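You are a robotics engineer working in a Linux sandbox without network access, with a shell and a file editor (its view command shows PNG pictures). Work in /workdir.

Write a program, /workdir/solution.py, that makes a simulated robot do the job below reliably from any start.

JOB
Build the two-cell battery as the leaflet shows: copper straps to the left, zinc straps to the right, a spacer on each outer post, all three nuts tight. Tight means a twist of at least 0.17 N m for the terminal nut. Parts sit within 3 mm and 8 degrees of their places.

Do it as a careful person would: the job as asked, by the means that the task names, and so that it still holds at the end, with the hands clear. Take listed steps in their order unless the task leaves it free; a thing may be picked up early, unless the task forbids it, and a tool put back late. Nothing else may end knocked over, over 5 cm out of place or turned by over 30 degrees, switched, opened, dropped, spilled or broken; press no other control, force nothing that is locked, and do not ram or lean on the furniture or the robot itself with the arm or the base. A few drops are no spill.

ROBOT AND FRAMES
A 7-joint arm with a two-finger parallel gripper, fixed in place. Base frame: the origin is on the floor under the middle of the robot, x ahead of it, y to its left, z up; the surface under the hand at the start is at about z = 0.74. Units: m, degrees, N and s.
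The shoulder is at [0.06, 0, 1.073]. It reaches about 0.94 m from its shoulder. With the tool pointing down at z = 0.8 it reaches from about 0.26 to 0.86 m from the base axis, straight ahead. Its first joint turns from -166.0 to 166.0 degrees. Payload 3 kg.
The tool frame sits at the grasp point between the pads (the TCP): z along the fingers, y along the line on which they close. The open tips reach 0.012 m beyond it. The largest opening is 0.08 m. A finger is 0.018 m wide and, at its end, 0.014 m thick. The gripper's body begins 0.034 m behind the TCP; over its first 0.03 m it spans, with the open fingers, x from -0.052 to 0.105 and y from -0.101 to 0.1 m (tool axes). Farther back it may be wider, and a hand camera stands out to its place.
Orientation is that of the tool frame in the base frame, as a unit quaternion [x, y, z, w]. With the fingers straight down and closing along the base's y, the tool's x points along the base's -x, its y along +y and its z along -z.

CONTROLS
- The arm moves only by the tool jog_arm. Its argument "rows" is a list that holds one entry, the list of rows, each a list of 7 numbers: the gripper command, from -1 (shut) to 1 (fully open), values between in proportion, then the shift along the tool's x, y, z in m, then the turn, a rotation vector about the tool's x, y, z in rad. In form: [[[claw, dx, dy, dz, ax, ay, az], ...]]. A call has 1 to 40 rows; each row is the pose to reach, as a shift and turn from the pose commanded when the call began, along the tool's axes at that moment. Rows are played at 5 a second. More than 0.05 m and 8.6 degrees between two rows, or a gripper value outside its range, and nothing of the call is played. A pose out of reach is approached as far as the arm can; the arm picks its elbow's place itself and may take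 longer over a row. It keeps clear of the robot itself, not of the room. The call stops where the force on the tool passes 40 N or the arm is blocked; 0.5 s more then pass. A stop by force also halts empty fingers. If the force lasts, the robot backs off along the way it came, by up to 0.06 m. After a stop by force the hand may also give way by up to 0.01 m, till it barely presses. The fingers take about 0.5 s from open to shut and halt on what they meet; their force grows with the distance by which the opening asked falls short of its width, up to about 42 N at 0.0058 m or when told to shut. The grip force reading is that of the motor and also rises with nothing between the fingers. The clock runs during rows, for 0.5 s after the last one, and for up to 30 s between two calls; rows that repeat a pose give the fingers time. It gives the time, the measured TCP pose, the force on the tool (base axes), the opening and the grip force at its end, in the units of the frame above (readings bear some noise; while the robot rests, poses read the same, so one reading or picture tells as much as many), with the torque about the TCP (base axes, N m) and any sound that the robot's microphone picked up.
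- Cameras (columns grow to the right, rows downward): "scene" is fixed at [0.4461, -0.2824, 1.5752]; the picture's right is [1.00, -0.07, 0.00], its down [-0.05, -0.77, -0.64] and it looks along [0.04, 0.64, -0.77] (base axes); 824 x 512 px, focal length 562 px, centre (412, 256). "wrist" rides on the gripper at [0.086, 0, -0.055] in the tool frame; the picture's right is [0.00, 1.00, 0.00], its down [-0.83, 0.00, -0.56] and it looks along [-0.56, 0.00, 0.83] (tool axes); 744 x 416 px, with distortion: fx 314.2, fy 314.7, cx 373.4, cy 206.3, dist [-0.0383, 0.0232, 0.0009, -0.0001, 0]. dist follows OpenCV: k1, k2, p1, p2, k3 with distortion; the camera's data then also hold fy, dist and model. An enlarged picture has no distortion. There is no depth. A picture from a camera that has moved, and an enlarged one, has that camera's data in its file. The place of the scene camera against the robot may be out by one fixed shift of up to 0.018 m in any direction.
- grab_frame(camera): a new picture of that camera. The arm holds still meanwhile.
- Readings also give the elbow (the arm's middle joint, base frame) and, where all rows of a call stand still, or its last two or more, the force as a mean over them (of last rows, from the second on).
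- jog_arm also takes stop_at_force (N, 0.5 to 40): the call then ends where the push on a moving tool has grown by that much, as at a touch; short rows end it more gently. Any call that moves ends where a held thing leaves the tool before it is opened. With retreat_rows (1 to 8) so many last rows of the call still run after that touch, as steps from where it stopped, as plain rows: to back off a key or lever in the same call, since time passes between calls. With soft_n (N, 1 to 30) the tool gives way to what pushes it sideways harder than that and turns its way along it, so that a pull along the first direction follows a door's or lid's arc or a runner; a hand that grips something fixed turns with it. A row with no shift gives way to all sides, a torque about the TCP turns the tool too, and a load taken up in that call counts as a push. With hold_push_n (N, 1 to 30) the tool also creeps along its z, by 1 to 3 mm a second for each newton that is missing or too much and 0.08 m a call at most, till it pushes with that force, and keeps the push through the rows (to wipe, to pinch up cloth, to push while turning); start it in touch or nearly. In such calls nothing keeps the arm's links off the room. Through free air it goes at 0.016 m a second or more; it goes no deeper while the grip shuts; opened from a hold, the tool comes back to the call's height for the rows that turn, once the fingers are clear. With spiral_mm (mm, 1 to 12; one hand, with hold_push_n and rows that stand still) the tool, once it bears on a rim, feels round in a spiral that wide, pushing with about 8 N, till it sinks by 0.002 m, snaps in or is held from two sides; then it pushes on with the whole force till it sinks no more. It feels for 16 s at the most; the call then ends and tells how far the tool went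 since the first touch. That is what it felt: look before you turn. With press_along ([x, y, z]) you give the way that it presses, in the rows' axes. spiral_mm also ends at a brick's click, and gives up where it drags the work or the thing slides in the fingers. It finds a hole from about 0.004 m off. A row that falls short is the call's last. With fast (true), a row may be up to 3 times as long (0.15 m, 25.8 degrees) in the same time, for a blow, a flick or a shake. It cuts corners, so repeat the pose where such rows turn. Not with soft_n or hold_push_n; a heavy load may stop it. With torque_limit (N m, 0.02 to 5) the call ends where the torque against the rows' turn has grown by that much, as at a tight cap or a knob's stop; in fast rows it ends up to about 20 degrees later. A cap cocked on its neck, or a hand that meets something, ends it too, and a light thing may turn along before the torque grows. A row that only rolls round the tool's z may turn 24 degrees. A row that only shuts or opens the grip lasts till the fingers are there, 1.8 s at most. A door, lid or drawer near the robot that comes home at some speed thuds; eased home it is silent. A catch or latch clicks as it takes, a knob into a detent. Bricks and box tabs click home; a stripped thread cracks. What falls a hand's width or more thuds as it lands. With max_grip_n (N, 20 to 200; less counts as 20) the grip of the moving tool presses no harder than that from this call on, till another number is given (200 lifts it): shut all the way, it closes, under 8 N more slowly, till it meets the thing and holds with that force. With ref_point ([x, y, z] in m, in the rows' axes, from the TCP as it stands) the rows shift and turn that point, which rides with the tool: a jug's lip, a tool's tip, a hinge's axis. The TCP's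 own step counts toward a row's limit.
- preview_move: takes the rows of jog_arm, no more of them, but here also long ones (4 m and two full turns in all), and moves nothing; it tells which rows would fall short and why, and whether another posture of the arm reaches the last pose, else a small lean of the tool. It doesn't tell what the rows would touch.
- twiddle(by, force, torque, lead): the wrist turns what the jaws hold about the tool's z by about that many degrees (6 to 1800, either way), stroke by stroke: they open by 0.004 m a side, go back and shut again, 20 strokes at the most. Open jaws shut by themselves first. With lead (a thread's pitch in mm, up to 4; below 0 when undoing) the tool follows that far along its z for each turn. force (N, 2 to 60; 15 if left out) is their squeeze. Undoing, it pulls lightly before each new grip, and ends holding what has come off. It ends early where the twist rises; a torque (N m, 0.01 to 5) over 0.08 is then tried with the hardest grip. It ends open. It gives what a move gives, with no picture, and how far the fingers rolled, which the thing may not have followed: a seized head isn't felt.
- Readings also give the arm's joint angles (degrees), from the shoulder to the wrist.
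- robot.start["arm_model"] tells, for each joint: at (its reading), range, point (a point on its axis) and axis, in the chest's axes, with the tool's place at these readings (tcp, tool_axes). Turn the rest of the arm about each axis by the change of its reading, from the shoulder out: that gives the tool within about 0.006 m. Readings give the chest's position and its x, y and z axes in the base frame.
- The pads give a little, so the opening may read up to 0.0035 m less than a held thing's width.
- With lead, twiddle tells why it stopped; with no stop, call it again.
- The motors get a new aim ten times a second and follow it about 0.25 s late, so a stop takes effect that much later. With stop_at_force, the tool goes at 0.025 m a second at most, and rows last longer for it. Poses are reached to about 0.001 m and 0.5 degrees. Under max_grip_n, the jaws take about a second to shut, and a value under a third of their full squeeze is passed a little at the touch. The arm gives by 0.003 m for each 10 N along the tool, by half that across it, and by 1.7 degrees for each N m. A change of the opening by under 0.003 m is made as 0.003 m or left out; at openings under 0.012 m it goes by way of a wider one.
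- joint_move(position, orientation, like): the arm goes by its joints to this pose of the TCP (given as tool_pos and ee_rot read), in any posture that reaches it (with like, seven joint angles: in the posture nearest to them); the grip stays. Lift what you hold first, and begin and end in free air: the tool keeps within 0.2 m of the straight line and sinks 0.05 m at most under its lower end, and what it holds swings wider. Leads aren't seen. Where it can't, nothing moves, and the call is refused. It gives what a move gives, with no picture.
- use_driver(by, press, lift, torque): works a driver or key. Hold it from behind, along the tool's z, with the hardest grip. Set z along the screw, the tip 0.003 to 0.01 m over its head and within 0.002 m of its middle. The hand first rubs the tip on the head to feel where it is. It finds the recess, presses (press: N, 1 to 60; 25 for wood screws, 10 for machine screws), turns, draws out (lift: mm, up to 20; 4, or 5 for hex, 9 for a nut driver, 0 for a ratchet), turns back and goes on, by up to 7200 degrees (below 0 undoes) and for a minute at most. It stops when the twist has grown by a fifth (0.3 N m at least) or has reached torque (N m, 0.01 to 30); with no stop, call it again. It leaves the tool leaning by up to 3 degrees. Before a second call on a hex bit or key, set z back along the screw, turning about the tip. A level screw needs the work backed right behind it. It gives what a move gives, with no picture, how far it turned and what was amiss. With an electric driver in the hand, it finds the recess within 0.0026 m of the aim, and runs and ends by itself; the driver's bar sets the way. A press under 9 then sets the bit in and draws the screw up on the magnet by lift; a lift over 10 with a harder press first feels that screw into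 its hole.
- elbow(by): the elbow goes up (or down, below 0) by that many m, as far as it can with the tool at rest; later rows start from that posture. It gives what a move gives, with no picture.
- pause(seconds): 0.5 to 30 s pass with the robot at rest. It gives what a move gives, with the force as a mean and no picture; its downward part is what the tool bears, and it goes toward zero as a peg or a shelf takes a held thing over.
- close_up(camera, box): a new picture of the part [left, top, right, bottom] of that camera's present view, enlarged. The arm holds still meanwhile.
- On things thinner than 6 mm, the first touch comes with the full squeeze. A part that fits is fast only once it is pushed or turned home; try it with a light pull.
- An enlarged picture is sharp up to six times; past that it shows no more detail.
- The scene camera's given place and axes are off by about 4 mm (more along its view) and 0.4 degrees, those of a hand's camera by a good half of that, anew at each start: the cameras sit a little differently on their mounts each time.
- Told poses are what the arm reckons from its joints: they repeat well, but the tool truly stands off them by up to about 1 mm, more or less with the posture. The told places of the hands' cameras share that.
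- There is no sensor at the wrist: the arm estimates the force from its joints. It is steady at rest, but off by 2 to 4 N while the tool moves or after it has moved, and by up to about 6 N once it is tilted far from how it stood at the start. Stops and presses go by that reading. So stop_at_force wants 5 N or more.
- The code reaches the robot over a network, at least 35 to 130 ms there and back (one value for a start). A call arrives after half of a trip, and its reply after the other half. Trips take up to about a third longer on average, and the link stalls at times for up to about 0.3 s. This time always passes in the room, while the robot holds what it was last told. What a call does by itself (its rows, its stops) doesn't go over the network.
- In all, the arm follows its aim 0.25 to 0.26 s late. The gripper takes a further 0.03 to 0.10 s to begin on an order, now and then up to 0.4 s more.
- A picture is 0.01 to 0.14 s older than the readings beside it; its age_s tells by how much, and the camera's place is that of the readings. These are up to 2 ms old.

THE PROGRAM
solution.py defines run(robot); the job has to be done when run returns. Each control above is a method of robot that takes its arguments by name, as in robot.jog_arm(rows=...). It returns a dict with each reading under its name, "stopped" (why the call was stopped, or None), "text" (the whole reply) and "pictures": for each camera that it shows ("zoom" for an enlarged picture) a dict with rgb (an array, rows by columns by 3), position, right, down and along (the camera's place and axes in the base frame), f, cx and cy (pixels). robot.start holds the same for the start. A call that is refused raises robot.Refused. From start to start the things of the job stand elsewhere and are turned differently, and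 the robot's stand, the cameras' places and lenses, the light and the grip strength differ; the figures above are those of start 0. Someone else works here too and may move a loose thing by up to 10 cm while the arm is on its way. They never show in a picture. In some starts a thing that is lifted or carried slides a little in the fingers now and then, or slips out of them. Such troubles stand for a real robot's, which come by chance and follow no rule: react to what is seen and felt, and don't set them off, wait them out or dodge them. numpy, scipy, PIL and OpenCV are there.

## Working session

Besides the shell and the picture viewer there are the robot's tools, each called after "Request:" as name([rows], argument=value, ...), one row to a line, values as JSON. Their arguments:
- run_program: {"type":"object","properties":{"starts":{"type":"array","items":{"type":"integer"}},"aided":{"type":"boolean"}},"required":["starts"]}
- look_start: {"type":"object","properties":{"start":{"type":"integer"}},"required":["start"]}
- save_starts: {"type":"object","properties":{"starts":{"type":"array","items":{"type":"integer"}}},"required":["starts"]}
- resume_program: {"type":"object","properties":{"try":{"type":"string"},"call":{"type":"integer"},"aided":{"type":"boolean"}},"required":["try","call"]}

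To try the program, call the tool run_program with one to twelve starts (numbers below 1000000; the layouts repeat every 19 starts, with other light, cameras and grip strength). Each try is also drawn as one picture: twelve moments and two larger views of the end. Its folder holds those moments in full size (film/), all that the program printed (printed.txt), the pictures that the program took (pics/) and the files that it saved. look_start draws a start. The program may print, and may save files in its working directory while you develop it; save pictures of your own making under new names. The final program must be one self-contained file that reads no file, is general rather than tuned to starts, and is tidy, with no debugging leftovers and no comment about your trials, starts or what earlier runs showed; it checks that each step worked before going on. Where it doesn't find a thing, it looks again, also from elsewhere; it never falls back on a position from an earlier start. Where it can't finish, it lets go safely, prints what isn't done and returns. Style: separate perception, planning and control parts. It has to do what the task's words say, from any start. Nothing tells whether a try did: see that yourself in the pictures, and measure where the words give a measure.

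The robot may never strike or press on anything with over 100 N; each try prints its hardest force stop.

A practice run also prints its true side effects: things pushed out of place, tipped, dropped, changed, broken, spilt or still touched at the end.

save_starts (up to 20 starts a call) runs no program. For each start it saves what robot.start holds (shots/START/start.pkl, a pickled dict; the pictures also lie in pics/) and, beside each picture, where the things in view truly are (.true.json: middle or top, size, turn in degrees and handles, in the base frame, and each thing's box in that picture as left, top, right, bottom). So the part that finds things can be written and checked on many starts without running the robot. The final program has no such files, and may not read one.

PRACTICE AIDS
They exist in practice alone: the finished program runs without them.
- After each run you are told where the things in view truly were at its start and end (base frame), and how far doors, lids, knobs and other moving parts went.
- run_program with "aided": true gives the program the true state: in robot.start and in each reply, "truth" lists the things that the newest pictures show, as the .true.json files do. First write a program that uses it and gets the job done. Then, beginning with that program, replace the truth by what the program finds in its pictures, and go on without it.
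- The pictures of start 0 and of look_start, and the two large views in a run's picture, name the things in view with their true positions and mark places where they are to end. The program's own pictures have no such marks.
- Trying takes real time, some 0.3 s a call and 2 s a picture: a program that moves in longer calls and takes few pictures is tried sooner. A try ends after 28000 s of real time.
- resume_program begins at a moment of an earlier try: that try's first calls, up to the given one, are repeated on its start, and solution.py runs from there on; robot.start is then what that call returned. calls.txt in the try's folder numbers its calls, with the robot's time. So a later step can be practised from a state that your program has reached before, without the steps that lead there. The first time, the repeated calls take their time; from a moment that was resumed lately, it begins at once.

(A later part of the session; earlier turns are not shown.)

```bash
cd /workdir; cat dev/src/30_vision.py dev/src/35_search.py
```

```text
# ======================================================================================
# Perception: pictures, and matching shapes to them
# ======================================================================================

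# A tint is log(R/G), log(B/G), counted from that of the table top. The tints of a material
# lie within some width of a line between two ends.
TINTS = {
    "table": ((-0.02, 0.02), (0.01, -0.01), 0.045),
    "brass": ((0.20, -0.50), (0.42, -1.05), 0.10),
    "copper": ((0.50, -0.33), (0.90, -0.70), 0.08),
    "clay": ((0.20, -0.20), (0.24, -0.26), 0.045),
    "steel": ((0.09, -0.09), (0.16, -0.18), 0.05),
    "paper": ((0.11, -0.11), (0.16, -0.16), 0.05),
    "wood": ((0.33, -0.38), (0.46, -0.54), 0.06),
    "dark wood": ((0.28, -0.15), (0.45, -0.32), 0.06),
    "red": ((0.55, -0.12), (1.10, -0.17), 0.09),
}
DIRECTIONS = 8
FAIR = 0.48


class Camera:
    """What has been learnt about the wrist camera: its seat and its colour cast."""

    def __init__(self):
        self.seat = pose()
        self.cast = np.zeros(2, np.float32)


class View:
    """One undistorted picture. Cover holds, for each pixel, how far off a finger hides it."""

    def __init__(self, picture, camera, fingers=()):
        self.rgb = np.asarray(picture["rgb"], np.uint8)
        axes = np.column_stack([picture["right"], picture["down"], picture["along"]])
        self.told = pose(picture["position"], Rotation.from_matrix(axes).as_matrix())
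        self.f = float(picture["f"])
        self.centre = np.array([picture["cx"], picture["cy"]], np.float32) - 0.5
        self.camera = camera
        self.height, self.width = self.rgb.shape[:2]
        self.cover = np.full((self.height, self.width), np.inf, np.float32)
        for uv, depth in sorted(map(self.project, fingers), key=lambda seen: -seen[1].min()):
            outline = cv2.convexHull(np.clip(uv, -1e4, 1e4).astype(np.int32))
            cv2.fillConvexPoly(self.cover, outline, depth.min())
        self.maps = {}

    @property
    def pose(self):
        return self.told @ self.camera.seat

    @property
    def eye(self):
        return self.pose[:3, 3]

    def pixels(self, local):
        depth = np.maximum(local[..., 2], 1e-3)
        return local[..., :2] * (self.f / depth)[..., None] + self.centre, depth

    def project(self, points):
        return self.pixels(apply(invert(self.pose), points))

    def cells(self, uv, depth):
        """Flat pixel indices, and whether a point at that depth shows there."""
        u, v = np.rint(uv[..., 0]), np.rint(uv[..., 1])
        inside = (u >= 2) & (u < self.width - 2) & (v >= 2) & (v < self.height - 2)
        index = np.where(inside, v * self.width + u, 0).astype(np.int32)
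        return index, inside & (depth < self.cover.ravel()[index])

    def blurred(self, width):
        return cv2.GaussianBlur(self.rgb.astype(np.float32), (0, 0), width) + 8.0

    @cached_property
    def tint(self):
        logs = np.log(self.blurred(0.7))
        return cv2.GaussianBlur(logs[..., ::2] - logs[..., 1:2], (0, 0), 0.7)

    @cached_property
    def slopes(self):
        """Colour gradients along u and v, in units of the picture's own noise."""
        sharp, level, slopes = self.blurred(0.7), self.blurred(3.0), []
        for way in ((1, 0), (0, 1)):
            slope = cv2.Sobel(sharp, cv2.CV_32F, *way, scale=0.125) / level
            colour = cv2.GaussianBlur(slope[..., ::2] - slope[..., 1:2], (0, 0), 0.7)
            slopes.append(np.dstack([slope.mean(axis=2), colour]))
        du, dv = slopes
        noise = np.median(np.linalg.norm(du[::3, ::3], axis=2))
        return du / (2.5 * noise + 0.004), dv / (2.5 * noise + 0.004)

    def edge_strength(self, du, dv, nu, nv):
        across, along = du * nu + dv * nv, du * nv - dv * nu
        across, along = (np.sqrt(np.einsum("...c,...c", g, g)) for g in (across, along))
        return np.maximum(across - along, 0.0)

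    def edge_map(self, spread):
        """For each direction of an edge's normal: is there one within spread pixels?"""
        if spread not in self.maps:
            disc = cv2.getStructuringElement(cv2.MORPH_ELLIPSE, (2 * spread + 1,) * 2)
            layers = []
            for nu, nv, _ in heading(np.arange(DIRECTIONS) * 180.0 / DIRECTIONS).tolist():
                strength = self.edge_strength(*self.slopes, nu, nv)
                layer = cv2.dilate(strength ** 2 / (strength ** 2 + 4.0), disc)
                layers.append(cv2.GaussianBlur(layer, (0, 0), 0.5 * spread + 0.3))
            layers = np.maximum(np.array(layers) - 0.5 * np.mean(layers, axis=0), 0.0)
            self.maps[spread] = (255 * layers).astype(np.uint8).reshape(DIRECTIONS, -1)
        return self.maps[spread]

    def likeness(self, material):
        """How much each pixel looks like the material, from 0 to 255."""
        if material not in self.maps:
            first, last, width = map(np.float32, TINTS[material])
            line, off = last - first, self.tint - self.camera.cast - first
            off -= np.clip(off @ line / (line @ line), 0, 1)[..., None] * line
            far = (off[..., 0] ** 2 + off[..., 1] ** 2) / width ** 2
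            self.maps[material] = (255 / (1 + far ** 2)).astype(np.uint8)
        return self.maps[material]


@dataclass
class Fit:
    """Quality is how well the edges in sight match, seen their share and count their number."""
    pose: np.ndarray
    quality: float = 0.0
    seen: float = 0.0
    count: int = 0

    @property
    def evidence(self):
        return (self.quality - FAIR) * self.count


def visible_edges(shape, T, view, others):
    """Points and tangents, in the base frame, of the edges that the view shows."""
    eye = apply(invert(T), view.eye)
    rows = shape.fine_edges
    rays = unit(eye - rows[:, 0])
    rows = rows[np.einsum("nkc,nc->nk", rows[:, 2:], rays).max(axis=1) > 0.05]
    sides = np.concatenate([piece.outline(eye, shape.step) for piece in shape.pieces])
    points = apply(T, np.concatenate([rows[:, 0], sides]))
    tangents = np.concatenate([rows[:, 1], np.tile(UP, (len(sides), 1))]) @ T[:3, :3].T
    shown = view.cells(*view.project(points))[1]
    total = len(points)
    points, tangents = points[shown], tangents[shown]
    rays = unit(view.eye - points)
    free = np.ones(len(points), bool)
    for other, place in [(shape, T), *others]:
        to_other = apply(place, other.middle) - points
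        if (np.linalg.norm(np.cross(to_other, rays), axis=1) < other.size).any():
            free &= ~other.blocks(apply(invert(place), points), rays @ place[:3, :3])
    return points[free], tangents[free], free.sum() / max(total, 1)


def edge_candidates(view, points, tangents, pivot, reach, keep=5):
    """Looks across each edge point for edges in the picture.

    Gives their offsets and weights, the size of a pixel, and how a small shift and a
    turn about the pivot move the point across its edge. All lengths are metres there.
    """
    uv, depth = view.project(points)
    along = unit(view.project(points + 1e-4 * tangents)[0] - uv)
    normal = np.column_stack([along[:, 1], -along[:, 0]])
    pixel = depth / view.f
    slant = -np.einsum("nc,nc->n", normal, uv - view.centre) / view.f
    across = np.column_stack([normal, slant]) @ view.pose[:3, :3].T
    jacobian = np.hstack([across, np.cross(points - pivot, across)])
    half = int(np.clip(reach / np.median(pixel), 3, 90))
    offsets = np.arange(-half, half + 1, dtype=np.float32)
    where = (uv[:, None] + normal[:, None] * offsets[:, None]).astype(np.float32)
    du, dv = (cv2.remap(s, where, None, cv2.INTER_LINEAR) for s in view.slopes)
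    strength = view.edge_strength(du, dv, normal[:, None, :1], normal[:, None, 1:])
    strength *= view.cells(where, depth[:, None])[1]
    a, b, c = strength[:, :-2], strength[:, 1:-1], strength[:, 2:]
    weight = np.where((b > a) & (b >= c), b ** 2 / (b ** 2 + 2.0), 0.0)
    exact = offsets[1:-1] + np.clip(0.5 * (a - c) / np.minimum(a - 2 * b + c, -1e-6), -1, 1)
    best = np.argsort(-weight, axis=1)[:, :keep]
    return (np.take_along_axis(exact, best, 1) * pixel[:, None],
            np.take_along_axis(weight, best, 1), pixel, jacobian)


def fit_shape(shape, guess, views, slack, reach, frame=np.eye(3), others=(), pivot=None):
    """Moves a shape till its edges lie on those of the pictures.

    Slack holds the expected errors of the guess: three shifts and three turns along the
    axes of the frame, about the pivot. Reach is how far off an edge may be at first.
    """
    pivot = shape.middle if pivot is None else pivot
    root = np.kron(np.eye(2), frame) * np.r_[slack[:3], np.radians(slack[3:])]
    prior = np.linalg.inv(root @ root.T)
    random = np.random.default_rng(0)
    T, moved, quality, seen = guess, np.zeros(6), 0.0, 0.0
    for width, starts in ((reach, 40), (reach / 2.5, 12), (reach / 6, 1), (0.0, 0)):
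        centre = apply(T, pivot)
        edges = [(v, *visible_edges(shape, T, v, others)) for v in views]
        found = [edge_candidates(v, p, t, centre, width) for v, p, t, _ in edges if len(p) > 5]
        if not found:
            return Fit(guess)
        offset, weight, pixel, J = (np.concatenate(column) for column in zip(*found))
        sharp = np.hypot(0.6 * pixel, 0.00008)[:, None]
        if not starts:
            quality = (weight * np.exp(-0.125 * (offset / sharp) ** 2)).max(axis=1).mean()
            seen = sum(share for *_, share in edges)
            break
        x = random.normal(size=(starts, 6)) @ root.T
        x *= np.minimum(1.0, 0.4 * width / np.sqrt(((x @ J.T) ** 2).mean(axis=1)))[:, None]
        x[0] = 0.0
        for blur in width * np.array([0.25, 0.17, 0.12, 0.08, 0.05, 0.03, 0.015, 0.0, 0.0]):
            sigma = np.hypot(sharp, blur)
            miss = offset - (x @ J.T)[..., None]
            vote = weight * np.exp(-0.5 * (miss / sigma) ** 2)
            mass = vote.sum(axis=2) + 0.15
            scale = 0.3 / (mass * sigma[:, 0] ** 2)
            H = np.einsum("kn,ni,nj->kij", (mass - 0.15) * scale, J, J, optimize=True) + prior
            g = ((vote * miss).sum(axis=2) * scale) @ J - (x + moved) @ prior
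            x += np.linalg.solve(H, g[..., None])[..., 0]
        cost = 0.5 * np.einsum("ki,ij,kj->k", x + moved, prior, x + moved)
        step = x[np.argmax(0.3 * np.log(mass).sum(axis=1) - cost)]
        moved += step
        R = Rotation.from_rotvec(step[3:]).as_matrix()
        T = pose(centre + step[:3] - R @ centre, R) @ T
    return Fit(T, float(quality), float(seen), len(offset))


def calibrate(camera, base, views, rounds=2):
    """Finds the camera's true seat from views of the base. Gives the base's pose, or None."""
    marks = []
    for view in views:
        fit = fit_shape(BASE, base, [view], (0.003, 0.003, 0.003, 0.5, 0.5, 0.8), 0.009)
        if fit.quality > 0.4:
            points = visible_edges(BASE, fit.pose, view, ())[0][::5]
            marks.append((view, apply(invert(fit.pose), points), view.project(points)[0]))
    if len(marks) < 3:
        return None

    def poses(x):
        x = x * [*[0.002] * 3, *[0.004] * 3, 0.02, 0.02, 0.0003, 5.0]
        seat = pose(x[:3], Rotation.from_rotvec(x[3:6]).as_matrix())
        return seat, at_height(base, TABLE_Z) @ pose(x[6:9], turn(UP, x[9]))

    def misses(x):
        seat, place = poses(x)
        rows = [x]
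        for view, local, seen in marks:
            uv, depth = view.pixels(apply(invert(view.told @ seat) @ place, local))
            miss = (uv - seen) * depth[:, None] / view.f
            rows.append(miss.ravel() / (0.0001 * np.sqrt(len(local))))
        return np.concatenate(rows)

    camera.seat, base = poses(least_squares(misses, np.zeros(10), diff_step=1e-3).x)
    return base if rounds == 1 else calibrate(camera, base, views, rounds - 1)


# ======================================================================================
# Perception: finding the table and the things on it
# ======================================================================================

def blue_pixels(view):
    blueness = cv2.GaussianBlur(view.tint[..., 1] - view.tint[..., 0], (0, 0), 2.0)
    return (blueness > np.percentile(blueness, 90) - 0.11) & np.isinf(view.cover)


def find_table(views):
    """The rectangle round the blue table top, as an empty scene. None if there is none."""
    cell = 0.005
    ticks = np.arange(-1.3, 1.3, cell)
    floor = grid(ticks, ticks, [TABLE_Z])
    blue = np.zeros(len(floor), bool)
    for view in views:
        uv, depth = view.project(floor)
        index, shown = view.cells(uv, depth)
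        blue |= shown & (depth > 0.05) & blue_pixels(view).ravel()[index]
    mask = cv2.morphologyEx(blue.reshape(len(ticks), -1).astype(np.uint8), cv2.MORPH_OPEN,
                            np.ones((3, 3), np.uint8))
    count, labels, stats, _ = cv2.connectedComponentsWithStats(
        cv2.dilate(mask, np.ones((19, 19), np.uint8)))
    if count < 2:
        return None
    top = floor[((labels == 1 + stats[1:, cv2.CC_STAT_AREA].argmax()) & (mask > 0)).ravel()]
    middle, size, angle = cv2.minAreaRect(top[:, :2].astype(np.float32))
    middle = np.r_[middle, 0.0]
    quarters = round((bearing(middle) - angle) / 90.0)
    size, angle = np.roll(size, quarters) + cell, angle + 90.0 * quarters
    return Scene(pose(middle - heading(angle) * size[0] / 2, turn(UP, angle)), size)


def in_pieces(function, poses, size=2000):
    return np.concatenate([function(poses[k:k + size]) for k in range(0, len(poses), size)])


def colour_match(cores, poses, views):
    """For a stack of poses: how much the views show each material at its points."""
    total, weight = np.zeros(len(poses)), np.zeros(len(poses))
    for view in views:
        relative = (invert(view.pose) @ poses).astype(np.float32)
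        for material in [material for material in cores if material in TINTS]:
            index, shown = view.cells(*view.pixels(apply(relative, cores[material])))
            total += (view.likeness(material).ravel()[index] * shown).mean(axis=1)
            weight += shown.mean(axis=1)
    return total / 255 / (weight + 0.3)


def edge_match(shape, poses, views, tolerance, most=60):
    """For a stack of poses: how well the views show the shape's edges near there."""
    edges = shape.coarse_edges[::1 + len(shape.coarse_edges) // most].astype(np.float32)
    total, weight = np.zeros(len(poses)), np.zeros(len(poses))
    for view in views:
        uv, depth = view.project(apply(poses, shape.middle))
        margin = view.f * shape.size / depth
        near = (np.abs(uv - view.centre) < view.centre.max() + margin[:, None]).all(axis=1)
        if not near.any():
            continue
        relative = (invert(view.pose) @ poses[near]).astype(np.float32)
        eye = -np.einsum("nji,nj->ni", relative[:, :3, :3], relative[:, :3, 3])
        facing = np.any([eye @ edges[:, k].T > (edges[:, k] * edges[:, 0]).sum(axis=1)
                         for k in (2, 3)], axis=0)
        sides = shape.body.outline(eye, 6 * shape.step).astype(np.float32)
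        points = np.concatenate([apply(relative, edges[:, 0]), apply(relative, sides)], axis=1)
        tangents = np.concatenate([edges[:, 1], np.tile(np.float32(UP), (sides.shape[1], 1))])
        t = tangents @ np.swapaxes(relative[:, :3, :3], 1, 2)
        du, dv = (t[..., k] * points[..., 2] - t[..., 2] * points[..., k] for k in (0, 1))
        direction = np.rint(np.arctan2(du, -dv) * (DIRECTIONS / np.pi)).astype(int) % DIRECTIONS
        index, shown = view.cells(*view.pixels(points))
        facing = np.hstack([facing, np.ones(sides.shape[:2], bool)])
        spread = tolerance * view.f / np.median(depth[near])
        found = view.edge_map(2 if spread < 3.2 else 5)[direction, index]
        count = np.maximum(facing.sum(axis=1), 1)
        total[near] += (found * (shown & facing)).sum(axis=1) / count
        weight[near] += (shown & facing).sum(axis=1) / count
    return total / 255 / (weight + 0.5)


def clashes(shape, poses, scene):
    """Which poses would put the shape's body inside a thing that is already known."""
    core = shape.cores[shape.body.material]
    inside = np.zeros((len(poses), len(core)), bool)
    for other, place in scene.besides():
        near = np.linalg.norm(apply(poses, shape.middle) - apply(place, other.middle),
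                              axis=1) < shape.size + other.size
        nests = getattr(other.body, "bore", 0.0) > getattr(shape.body, "radius", 1.0)
        if near.any() and not nests:
            inside[near] |= other.distance(apply(invert(place) @ poses[near], core)) < 0.0005
    return inside.mean(axis=1) > 0.45


def distinct(shape, poses, scores, count, apart):
    """Indices of the best poses that differ by some distance, two at most for one place."""
    marks = [shape.middle, 2 * shape.middle] + ([] if shape.round else [shape.size * EX])
    marks, chosen, scores = apply(poses, np.array(marks)), [], scores.copy()
    while len(chosen) < count and scores.max() > 0:
        chosen.append(scores.argmax())
        gaps = np.linalg.norm(marks - marks[chosen[-1]], axis=2)
        same_place = gaps[:, 0] < apart
        scores[same_place if same_place[chosen].sum() > 1 else gaps.max(axis=1) < apart] = 0
    return chosen


def colour_at(piece, points, views):
    """How much the views show the piece's colour round each of the points."""
    total, seen = np.zeros(len(points)), np.full(len(points), 0.3)
    breadth = np.median(np.ptp(piece.hull(0.01), axis=0))
    for view in views:
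        uv, depth = view.project(points)
        index, shown = view.cells(uv, depth)
        if shown.any():
            blur = 1 + int(0.6 * breadth * view.f / np.median(depth[shown]))
            total += cv2.blur(view.likeness(piece.material), (blur, blur)).ravel()[index] * shown
            seen += shown
    return total / 255 / seen


def resting_poses(shape, stance, spots, views, tolerance, most):
    """Poses of a shape that rests in the stance, turned any way, on some of the spots."""
    turns = np.arange(0.0, 360.0, np.degrees(min(1.6 * tolerance / shape.size, 0.8)))
    rotations = turn(UP, [0.0] if shape.round and abs(stance[2, 2]) > 0.99 else turns) @ stance
    mark = shape.pieces[shape.mark]
    places = spots - UP * ((shape.hull - mark.middle) @ stance[2]).min()
    if mark.material in TINTS:
        colour = colour_at(mark, places, views)
        best = np.argsort(-colour)[:most // len(rotations)]
        places = places[best[colour[best] > 0.08]]
    return pose(places[:, None] - rotations @ mark.middle, rotations).reshape(-1, 4, 4)


def guesses(shape, stances, spots, views, scene, tolerance, count):
    """The most likely rough poses of a shape."""
    poses = np.concatenate([resting_poses(shape, stance, spots, views, tolerance,
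                                          100000 // len(stances)) for stance in stances])
    if not len(poses):
        return []
    first = in_pieces(lambda T: edge_match(shape, T, views, tolerance, most=24) if shape is JAR
                      else colour_match(shape.cores, T, views), poses)
    poses = poses[np.argsort(-first)[:15000]]
    poses = poses[~clashes(shape, poses, scene)][:5000]
    if not len(poses):
        return []
    scores = in_pieces(lambda T: edge_match(shape, T, views, tolerance, most=100)
                       * (0.3 + colour_match(shape.cores, T, views)), poses)
    return poses[distinct(shape, poses, scores, count, 0.5 * shape.size)]


def find_leaflet(views, scene):
    """The leaflet faces the robot and leans back. Its white margin borders on the table."""
    half, stance = LEAFLET.body.high[1], turn(EY, LEAFLET_LEAN)
    across, up = np.linspace(-half + 0.01, half - 0.01, 8), np.linspace(0.02, 0.14, 3)
    margin = np.r_[grid([0.0], across, [0.007]), grid([0.0], [0.007 - half, half - 0.007], up)]
    border = np.r_[grid([0.0], across, [-0.012]), grid([0.0], [-0.012 - half, half + 0.012], [0.02])]
    depth, width = scene.table_size
    places = grid(np.arange(0.2, depth, 0.008), np.arange(half - width / 2, width / 2 - half, 0.008),
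                  [TABLE_Z])
    poses = scene.table @ pose(places[:, None], turn(UP, np.arange(-30.0, 31.0, 2.0)) @ stance)
    poses = poses.reshape(-1, 4, 4)
    scores = in_pieces(lambda T: colour_match({"paper": margin}, T, views)
                       * colour_match({"table": border}, T, views), poses)
    if scores.max() < 0.2:
        return None
    return Thing(LEAFLET, poses[scores.argmax()])


def upright(T, pivot):
    """The pose stood upright by the least turn about a point of the thing."""
    axis = unit(np.cross(T[:3, 2], UP))
    R = turn(axis, lean(T)) @ T[:3, :3]
    return pose(apply(T, pivot) - R @ pivot, R)


def best_views(shape, T, views, count):
    """The views that show the most of a thing, and largest."""
    def worth(view):
        uv, depth = view.project(apply(T, shape.hull[::7]))
        return view.cells(uv, depth)[1].mean() ** 2 * view.f / np.median(depth)
    return sorted(views, key=worth, reverse=True)[:count]


def locate(shape, guess, views, others, error=0.003):
    """Refines a rough pose. A thing counts as level unless a leaning pose fits clearly better."""
    views = best_views(shape, guess, views, 4)
    yaw = np.degrees(error / shape.size) if not shape.round else 0.01
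    level = Fit(guess)
    if lean(guess) < 30:
        level = fit_shape(shape, upright(guess, shape.middle), views,
                          (error, error, 0.0005, 0.1, 0.1, yaw), 3 * error, others=others)
        if shape not in PARTS:
            return level
    tilt = np.degrees(min(error / shape.size, 0.2))
    free = fit_shape(shape, guess, views, (error, error, 0.003, tilt, tilt, tilt), 3 * error,
                     others=others)
    return free if free.quality > level.quality + 0.05 else level


def locate_held(shape, tool, hold, view, others):
    """Refines a part's pose in the fingers. It can slide and turn, but only along the pads."""
    fits = []
    for shift, angle in ((0.002, 4.0), (0.005, 12.0)):
        slack = (shift, 0.0005, 1.3 * shift, 0.7, angle, 1.5 * angle)
        fits.append(fit_shape(shape, tool @ hold, [view], slack, 4 * shift, tool[:3, :3], others,
                              pivot=invert(hold)[:3, 3]))
        if fits[-1].quality > 0.62:
            break
    return max(fits, key=lambda fit: fit.quality)


def locate_post(post, view, others):
    """How far a post shows off its place, across the line of sight."""
    tip = apply(post, STUD_TOP * UP)
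    sight = unit(tip - view.eye)
    level = unit(np.cross(UP, sight))
    frame = np.column_stack([level, np.cross(sight, level), sight])
    fit = fit_shape(POST, post, [view], (0.001, 0.001, 1e-5, 0.01, 0.01, 0.01), 0.003, frame,
                    others, pivot=STUD_TOP * UP)
    return apply(fit.pose, STUD_TOP * UP) - tip if fit.quality > FAIR else np.zeros(3)


def lying_stances(shape, tilt=90.0):
    """The two ways for a part to lie on its side; a lug then rests on the table too."""
    if shape.round:
        return turn(EY, [tilt, -tilt])
    roll = np.degrees(np.arccos((shape.body.radius - shape.lug.radius) / STRAP_REACH))
    return turn(EY, tilt) @ turn(UP, [roll, -roll])


def stances(shape, anyhow):
    """How a thing may rest: as it is put out for the job, or anyhow after a fall."""
    if not anyhow:
        return turn(EY, [0.0, 25.0, 90.0] if shape is NUT else [0.0])
    if shape.round:
        return turn(EY, [0.0, 25.0] if shape is SPACER else [0, 25, 65, 90, 115, 155, 180])
    rolled = turn(EY, 90.0) @ turn(UP, np.arange(0.0, 360.0, 45.0))
    return np.concatenate([turn(EY, [0.0, 180.0]), rolled,
                           *[lying_stances(shape, tilt) for tilt in (65.0, 90.0, 115.0)]])


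def search(shape, views, scene, near=None, anyhow=False, count=5):
    """Fits of the shape to the views, the best first. Near is a point and a radius."""
    tolerance = 0.003 if shape in PARTS else 0.007
    depth, width = scene.table_size
    spots = apply(scene.table, grid(np.arange(0.0, depth, 1.4 * tolerance),
                                    np.arange(-width / 2, width / 2, 1.4 * tolerance), [TABLE_Z]))
    if near:
        spots = spots[span(spots, near[0]) < near[1]]
    if shape in (NUT, SPACER) or anyhow:
        supports = Ground(scene, [t for t in scene.things if t.shape not in (BASE, BOARD, BLOCK)])
        raised = np.column_stack([spots[:, :2], supports.height(spots, 2 if shape is ROD else 0)])
        spots = np.r_[spots, raised[np.abs(raised[:, 2] - TABLE_Z - 0.025) < 0.02]]
    elif shape is ROD:
        spots[:, 2] += SOCKET_FLOOR
    rough = guesses(shape, stances(shape, anyhow), spots, views, scene, tolerance, count)
    fits = [locate(shape, T, views, scene.besides(), tolerance) for T in rough]
    fits = [fit for fit in fits if fit.quality > FAIR and fit.seen > 0.5]
    return sorted(fits, key=lambda fit: -fit.quality * (
        1.0 + colour_match(shape.cores, fit.pose[None], views)[0]))
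```

```bash
cd /workdir; cat dev/src/50_arm.py dev/src/60_lookout.py
```

```text
# ======================================================================================
# Control: the arm and its camera
# ======================================================================================

TOUCH, GRIP, WRENCH_GRIP, FIRM_GRIP = 8.0, 22.0, 32.0, 60.0


class Setback(Exception):
    """A step went wrong in a way that a new look and another try may mend."""


class Stuck(Exception):
    """The job cannot go on."""


def paced(leg, stride):
    """Poses along a leg, a row apart, that start and end gently."""
    distance, angle = separation(leg[:-1], leg[1:])
    effort = np.r_[0.0, np.cumsum(np.maximum(distance / stride, angle / 7.0) + 1e-9)]
    if effort[-1] < 0.002:
        return leg[:0]
    count = int(np.ceil(effort[-1]))
    pace = np.ones(1) if effort[-1] < 0.3 else np.r_[0.3, 0.7, np.ones(count - 1), 0.7, 0.3]
    marks = np.minimum(np.cumsum(pace) / pace.sum(), 1.0) * effort[-1]
    place = np.column_stack([np.interp(marks, effort, leg[:, k, 3]) for k in range(3)])
    return pose(place, Slerp(effort, Rotation.from_matrix(leg[:, :3, :3]))(marks).as_matrix())


class Arm:
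    """Moves the tool through poses in the base frame, and takes pictures.

    Tool is the measured pose and load the held part, in the tool's frame. Aim stands for the
    commanded pose; it is drawn toward the measured one, so that errors do not add up.
    """

    def __init__(self, robot):
        self.robot = robot
        self.camera = Camera()
        self.note(robot.start)
        self.aim = self.tool
        self.opening = WIDEST
        self.load = None
        lens = robot.start["pictures"]["wrist"]
        self.lens = lens["f"], np.array([lens["cx"], lens["cy"]])
        self.picture_size = np.array(lens["rgb"].shape[1::-1])

    def note(self, reply):
        self.tool = pose(reply["tool_pos"], Rotation.from_quat(reply["ee_rot"]).as_matrix())
        self.width = reply["width"]
        self.wrist = reply["joint angles"][-1]
        self.squeeze = reply["grip_force"]
        return reply["stopped"] or ""

    def rows(self, poses):
        relative = invert(self.aim) @ poses
        claw = np.full(len(poses), np.clip(2.0 * self.opening / WIDEST - 1.0, -1.0, 1.0))
        turns = Rotation.from_matrix(relative[:, :3, :3]).as_rotvec()
        return [np.column_stack([claw, relative[:, :3, 3], turns]).tolist()]

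    def holding(self, place, lift=0.0):
        """The tool's pose that has the load at a place, or that much above it."""
        return shifted(place, lift * UP) @ invert(self.load.pose)

    def has_lowered(self, place):
        return self.tool[2, 3] - self.holding(place)[2, 3] < 0.0025

    def play(self, poses, **options):
        """Plays poses as rows. Gives the reason if the arm stopped on the way."""
        while len(poses):
            count = np.argmax(np.r_[separation(self.aim, poses[:40])[1] > 120.0, True])
            batch, poses, width = poses[:count], poses[count:], self.width
            stopped = self.note(self.robot.jog_arm(rows=self.rows(batch), **options))
            distance, angle = separation(self.tool, batch[-1])
            astray = distance > 0.002 or angle > 1.5
            self.aim = self.tool if stopped or astray else midway(batch[-1], self.tool)
            if self.load and ("left the tool" in stopped or self.width < 0.001):
                self.load = None
                raise Setback("the part slipped out of the fingers")
            if self.load and abs(self.width - width) > 0.003:
                raise Setback("the part has turned in the fingers")
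            if stopped or distance > 0.01 or angle > 5.0:
                return stopped or "the pose was not reached"
        return None

    def move(self, goal, stride=0.03, **options):
        return self.play(paced(np.array([self.aim, goal]), stride), **options)

    def feel(self, goal):
        """Moves slowly, and stops at a touch."""
        return self.move(goal, stride=0.005, stop_at_force=TOUCH)

    def creep(self, goal):
        """Moves so slowly that a touch stays light."""
        return self.move(goal, stride=0.001, stop_at_force=TOUCH)

    def hover(self, goal):
        """Trims the pose till the tool is at the goal as nearly as it can be."""
        for _ in range(2):
            distance, angle = separation(self.tool, goal)
            if distance + 0.0005 * angle > 0.0006:
                self.play(np.r_[paced(np.array([self.aim, goal]), 0.01), goal[None]])

    def grope(self):
        """Presses the load down lightly, and feels round for the way in."""
        self.play(np.array([self.aim] * 10), hold_push_n=5.0, spiral_mm=3.0,
                  press_along=(-UP @ self.aim[:3, :3]).tolist())
        self.aim = self.tool

    def follow(self, legs):
        up, across, down = legs
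        rows = np.concatenate([paced(up, 0.02), paced(across, 0.035), paced(down, 0.025)])
        stopped = self.play(rows)
        if stopped:
            raise Setback(f"the arm stopped on its way: {stopped}")

    def open(self, opening):
        self.opening, self.load = opening, None
        self.play(self.aim[None])

    def shut(self, force):
        self.opening = 0.0
        self.play(self.aim[None], max_grip_n=force)

    def twiddle(self, angle, torque):
        """Runs a nut along its thread. Tells whether the twist rose to the torque."""
        lead = float(1000 * np.sign(angle) * THREAD_LEAD)
        stopped = self.note(self.robot.twiddle(by=angle, force=15.0, torque=torque, lead=lead))
        self.aim = self.tool
        self.open(openings(NUT)[1])
        return "twist" in stopped

    def wrench(self):
        """Turns a nut on with a hard grip, till the fingers slide round it.

        A weaker hand slides sooner and gains less with each stroke, so it takes more of them.
        """
        rolls = self.aim @ pose(rotation=turn(UP, steps(0.0, 200.0, 8.0)))
        for done in itertools.count(1):
            self.shut(WRENCH_GRIP)
            strokes = 3 if self.squeeze > WRENCH_GRIP - 2.0 else 10
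            stopped = self.play(rolls)
            self.open(openings(NUT)[1])
            if stopped or self.play(rolls[::-1]):
                raise Setback("the hand met something while it turned the nut")
            if done >= strokes:
                return

    def wind_to(self, wrist):
        """Rolls the tool till the last joint has that angle."""
        rolls = pose(rotation=turn(UP, np.linspace(0.0, wrist - self.wrist, 9)))
        self.play(paced(self.aim @ rolls, 0.01))

    def look(self, points=None):
        """A picture that is enlarged to hold the given points, or else the whole view."""
        low, high = np.zeros(2), self.picture_size
        if points is not None:
            local = apply(invert(self.tool @ CAMERA_MOUNT), points)
            uv = local[:, :2] / np.maximum(local[:, 2:], 0.01) * self.lens[0] + self.lens[1]
            uv = np.clip(uv, 0, self.picture_size)
            size = np.clip(np.ptp(uv, axis=0) + 40, self.picture_size / 6, self.picture_size)
            low = np.clip((uv.min(axis=0) + uv.max(axis=0) - size) / 2, 0, high - size)
            high = low + size
        reply = self.robot.close_up(camera="wrist", box=[float(v) for v in (*low, *high)])
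        corners = [grid(*zip(np.add(box.low, -0.0007), np.add(box.high, 0.0007)))
                   for box in fingers(self.width, self.width)]
        return View(reply["pictures"]["zoom"], self.camera, [apply(self.tool, c) for c in corners])


# ======================================================================================
# Control: keeping track of the scene
# ======================================================================================

KIT = {BLOCK: 1, BOARD: 1, SLEEVE: 2, POT: 2, ROD: 2, NUT: 3, SPACER: 2, JAR: 2}


class Lookout:
    """Moves the camera about and keeps the scene up to date.

    Mirages are the places where a close look did not find the thing that was thought there.
    """

    def __init__(self, arm):
        self.arm = arm
        self.scene = None
        self.base = None
        self.mirages = []

    def travel(self, goal, ground=None):
        load = self.arm.load
        points = apply(load.pose, load.shape.hull) if load else np.zeros((0, 3))
        legs = route(self.arm.aim, goal, self.scene, ground or Ground(self.scene), points)
        if legs is None:
            raise Setback("there is no clear way")
        self.arm.follow(legs)

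    def views_of(self, points, distance, yaws):
        """Whole views of some points, from those sides that the arm can get to."""
        ground, views = Ground(self.scene), []
        self.arm.opening = WIDEST
        for point, yaw in zip(points, yaws):
            goal = vantage(point, distance, ground, yaw)
            if goal is not None:
                with suppress(Setback):
                    self.travel(goal, ground)
                    views.append(self.arm.look())
        return views

    def sweep(self, turned=0.0):
        """Views that together show all of the table that the arm can reach."""
        table, side = self.scene.table, 0.27 * self.scene.table_size[1]
        points = [(x, y * side, TABLE_Z + 0.02) for x, y in (
            (0.15, -1), (0.15, 0), (0.15, 1), (0.38, 1), (0.38, 0), (0.38, -1))]
        return self.views_of(apply(table, points), 0.36, [bearing(table[:3, 0]) + turned] * 6)

    def overview(self, direction):
        """From high up: the table, the light's colour and the leaflet."""
        high = pose(SHOULDER + 0.42 * heading(direction) + 0.18 * UP, hand_rotation(direction, -8))
        shares = np.linspace(0.0, 1.0, 20)
        self.arm.play(paced(blend(self.arm.aim, high, shares, shares), 0.04))
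        view = self.arm.look()
        self.arm.camera.cast = np.median(view.tint[blue_pixels(view)], axis=0)
        scene = find_table([view])
        leaflet = scene and scene.table_size.min() > 0.5 and find_leaflet([view], scene)
        if leaflet:
            scene.things.append(leaflet)
            self.scene = scene

    def find_base(self, views):
        """Finds the base, and looks at it from three sides to calibrate the camera."""
        fits = search(BASE, views, self.scene, count=3)
        if not fits:
            return []
        base, more = Thing(BASE, fits[0].pose, settled=True), []
        ground = Ground(replace(self.scene, things=[*self.scene.things, base]))
        middle = base.pose[:3, 3]
        for turned in (-85.0, 0.0, 85.0):
            with suppress(Setback):
                self.travel(pose(middle + 0.23 * UP, hand_rotation(azimuth(middle) + turned)), ground)
                more.append(self.arm.look())
        base.pose = calibrate(self.arm.camera, base.pose, more)
        if base.pose is not None:
            self.scene.things.append(base)
            self.base = base
        return more

    def missing(self):
        return {shape: count - len(self.scene.all(shape)) for shape, count in KIT.items()
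                if count > len(self.scene.all(shape))}

    def review(self, views, near=None):
        """Drops what the views show to be gone, and searches them for what is missing."""
        scene = self.scene
        for thing in [t for t in scene.things if t.shape in KIT and not t.settled]:
            fit = locate(thing.shape, thing.pose, views, scene.besides(thing))
            if fit.seen > 0.6 and fit.quality < FAIR:
                scene.things.remove(thing)
            elif fit.seen > 0.6:
                thing.pose = fit.pose
        for anyhow in (False, True):
            for shape, count in self.missing().items():
                for fit in search(shape, views, scene, near, anyhow and shape in PARTS, 2 * count + 2):
                    refuted = fit.quality < 0.65 and any(
                        span(fit.pose[:3, 3], place) < 0.01 for place in self.mirages)
                    if count and not refuted and not clashes(shape, fit.pose[None], scene)[0]:
                        scene.things.append(Thing(shape, fit.pose))
                        count -= 1

    def survey(self):
        """Finds the table, the base and all the parts."""
        table = find_table([View(self.arm.robot.start["pictures"]["scene"], Camera())])
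        middle = apply(table.table, table.table_size[0] / 2 * EX) if table else self.arm.aim[:3, 3]
        for turned in (0.0, -15.0, 15.0, -40.0, 40.0):
            if not self.scene:
                self.overview(azimuth(middle) + turned)
        if not self.scene:
            raise Stuck("the table and the leaflet are not to be seen")
        self.take_stock()
        if not self.base:
            raise Stuck("the base is not to be seen")

    def take_stock(self):
        """Looks over the whole table, from other sides too while something is missing."""
        for turned in (0.0, 70.0, -60.0):
            views = self.sweep(turned)
            if views and not self.base:
                views += self.find_base(views)
            if views and self.base:
                self.review(views)
                if not self.missing():
                    return

    def look_around(self, point, hunch):
        """After trouble at some point: looks there, and all over if that isn't enough.

        The hunch is a part on its seat, where a lost one may have come to rest.
        """
        point = np.r_[point[:2], TABLE_Z + 0.03]
        views = self.views_of([point] * 2, 0.3, azimuth(point) + np.array([-30.0, 60.0]))
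        if views:
            self.review(views, near=(point, 0.22))
        if views and hunch.shape in self.missing() and span(point, hunch.pose[:3, 3]) < 0.04:
            fit = locate(hunch.shape, hunch.pose, views, self.scene.besides())
            if fit.quality > FAIR + 0.1 and fit.seen > 0.3:
                self.scene.things.append(Thing(hunch.shape, fit.pose))
        if self.missing():
            self.take_stock()

    def inspect(self, thing):
        """Takes a close look at a thing from where the hand is."""
        view = self.arm.look(apply(thing.pose, thing.shape.hull))
        fit = locate(thing.shape, thing.pose, [view], self.scene.besides(thing))
        if fit.quality < FAIR or fit.seen < 0.1:
            self.scene.things.remove(thing)
            self.mirages.append(thing.pose[:3, 3])
            raise Setback(f"the {thing.shape.name} is not where it should be")
        thing.pose = fit.pose

    def inspect_load(self, post=None):
        """Finds how the part sits in the fingers. Gives how far the post is off its place."""
        arm, load = self.arm, self.arm.load
        points = apply(arm.tool @ load.pose, load.shape.hull)
        if post is not None:
            points = np.r_[points, apply(post, POST.hull[POST.hull[:, 2] > FLANGE_TOP + 0.004])]
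        view = arm.look(points)
        fit = locate_held(load.shape, arm.tool, load.pose, view, self.scene.besides())
        hold = invert(arm.tool) @ fit.pose
        if fit.quality < FAIR or separation(invert(hold), invert(load.pose))[0] > 0.011:
            raise Setback("the part is not where it was gripped")
        load.pose = hold
        if post is None:
            return np.zeros(3)
        return locate_post(post, view, [*self.scene.besides(self.base), (load.shape, fit.pose)])
```

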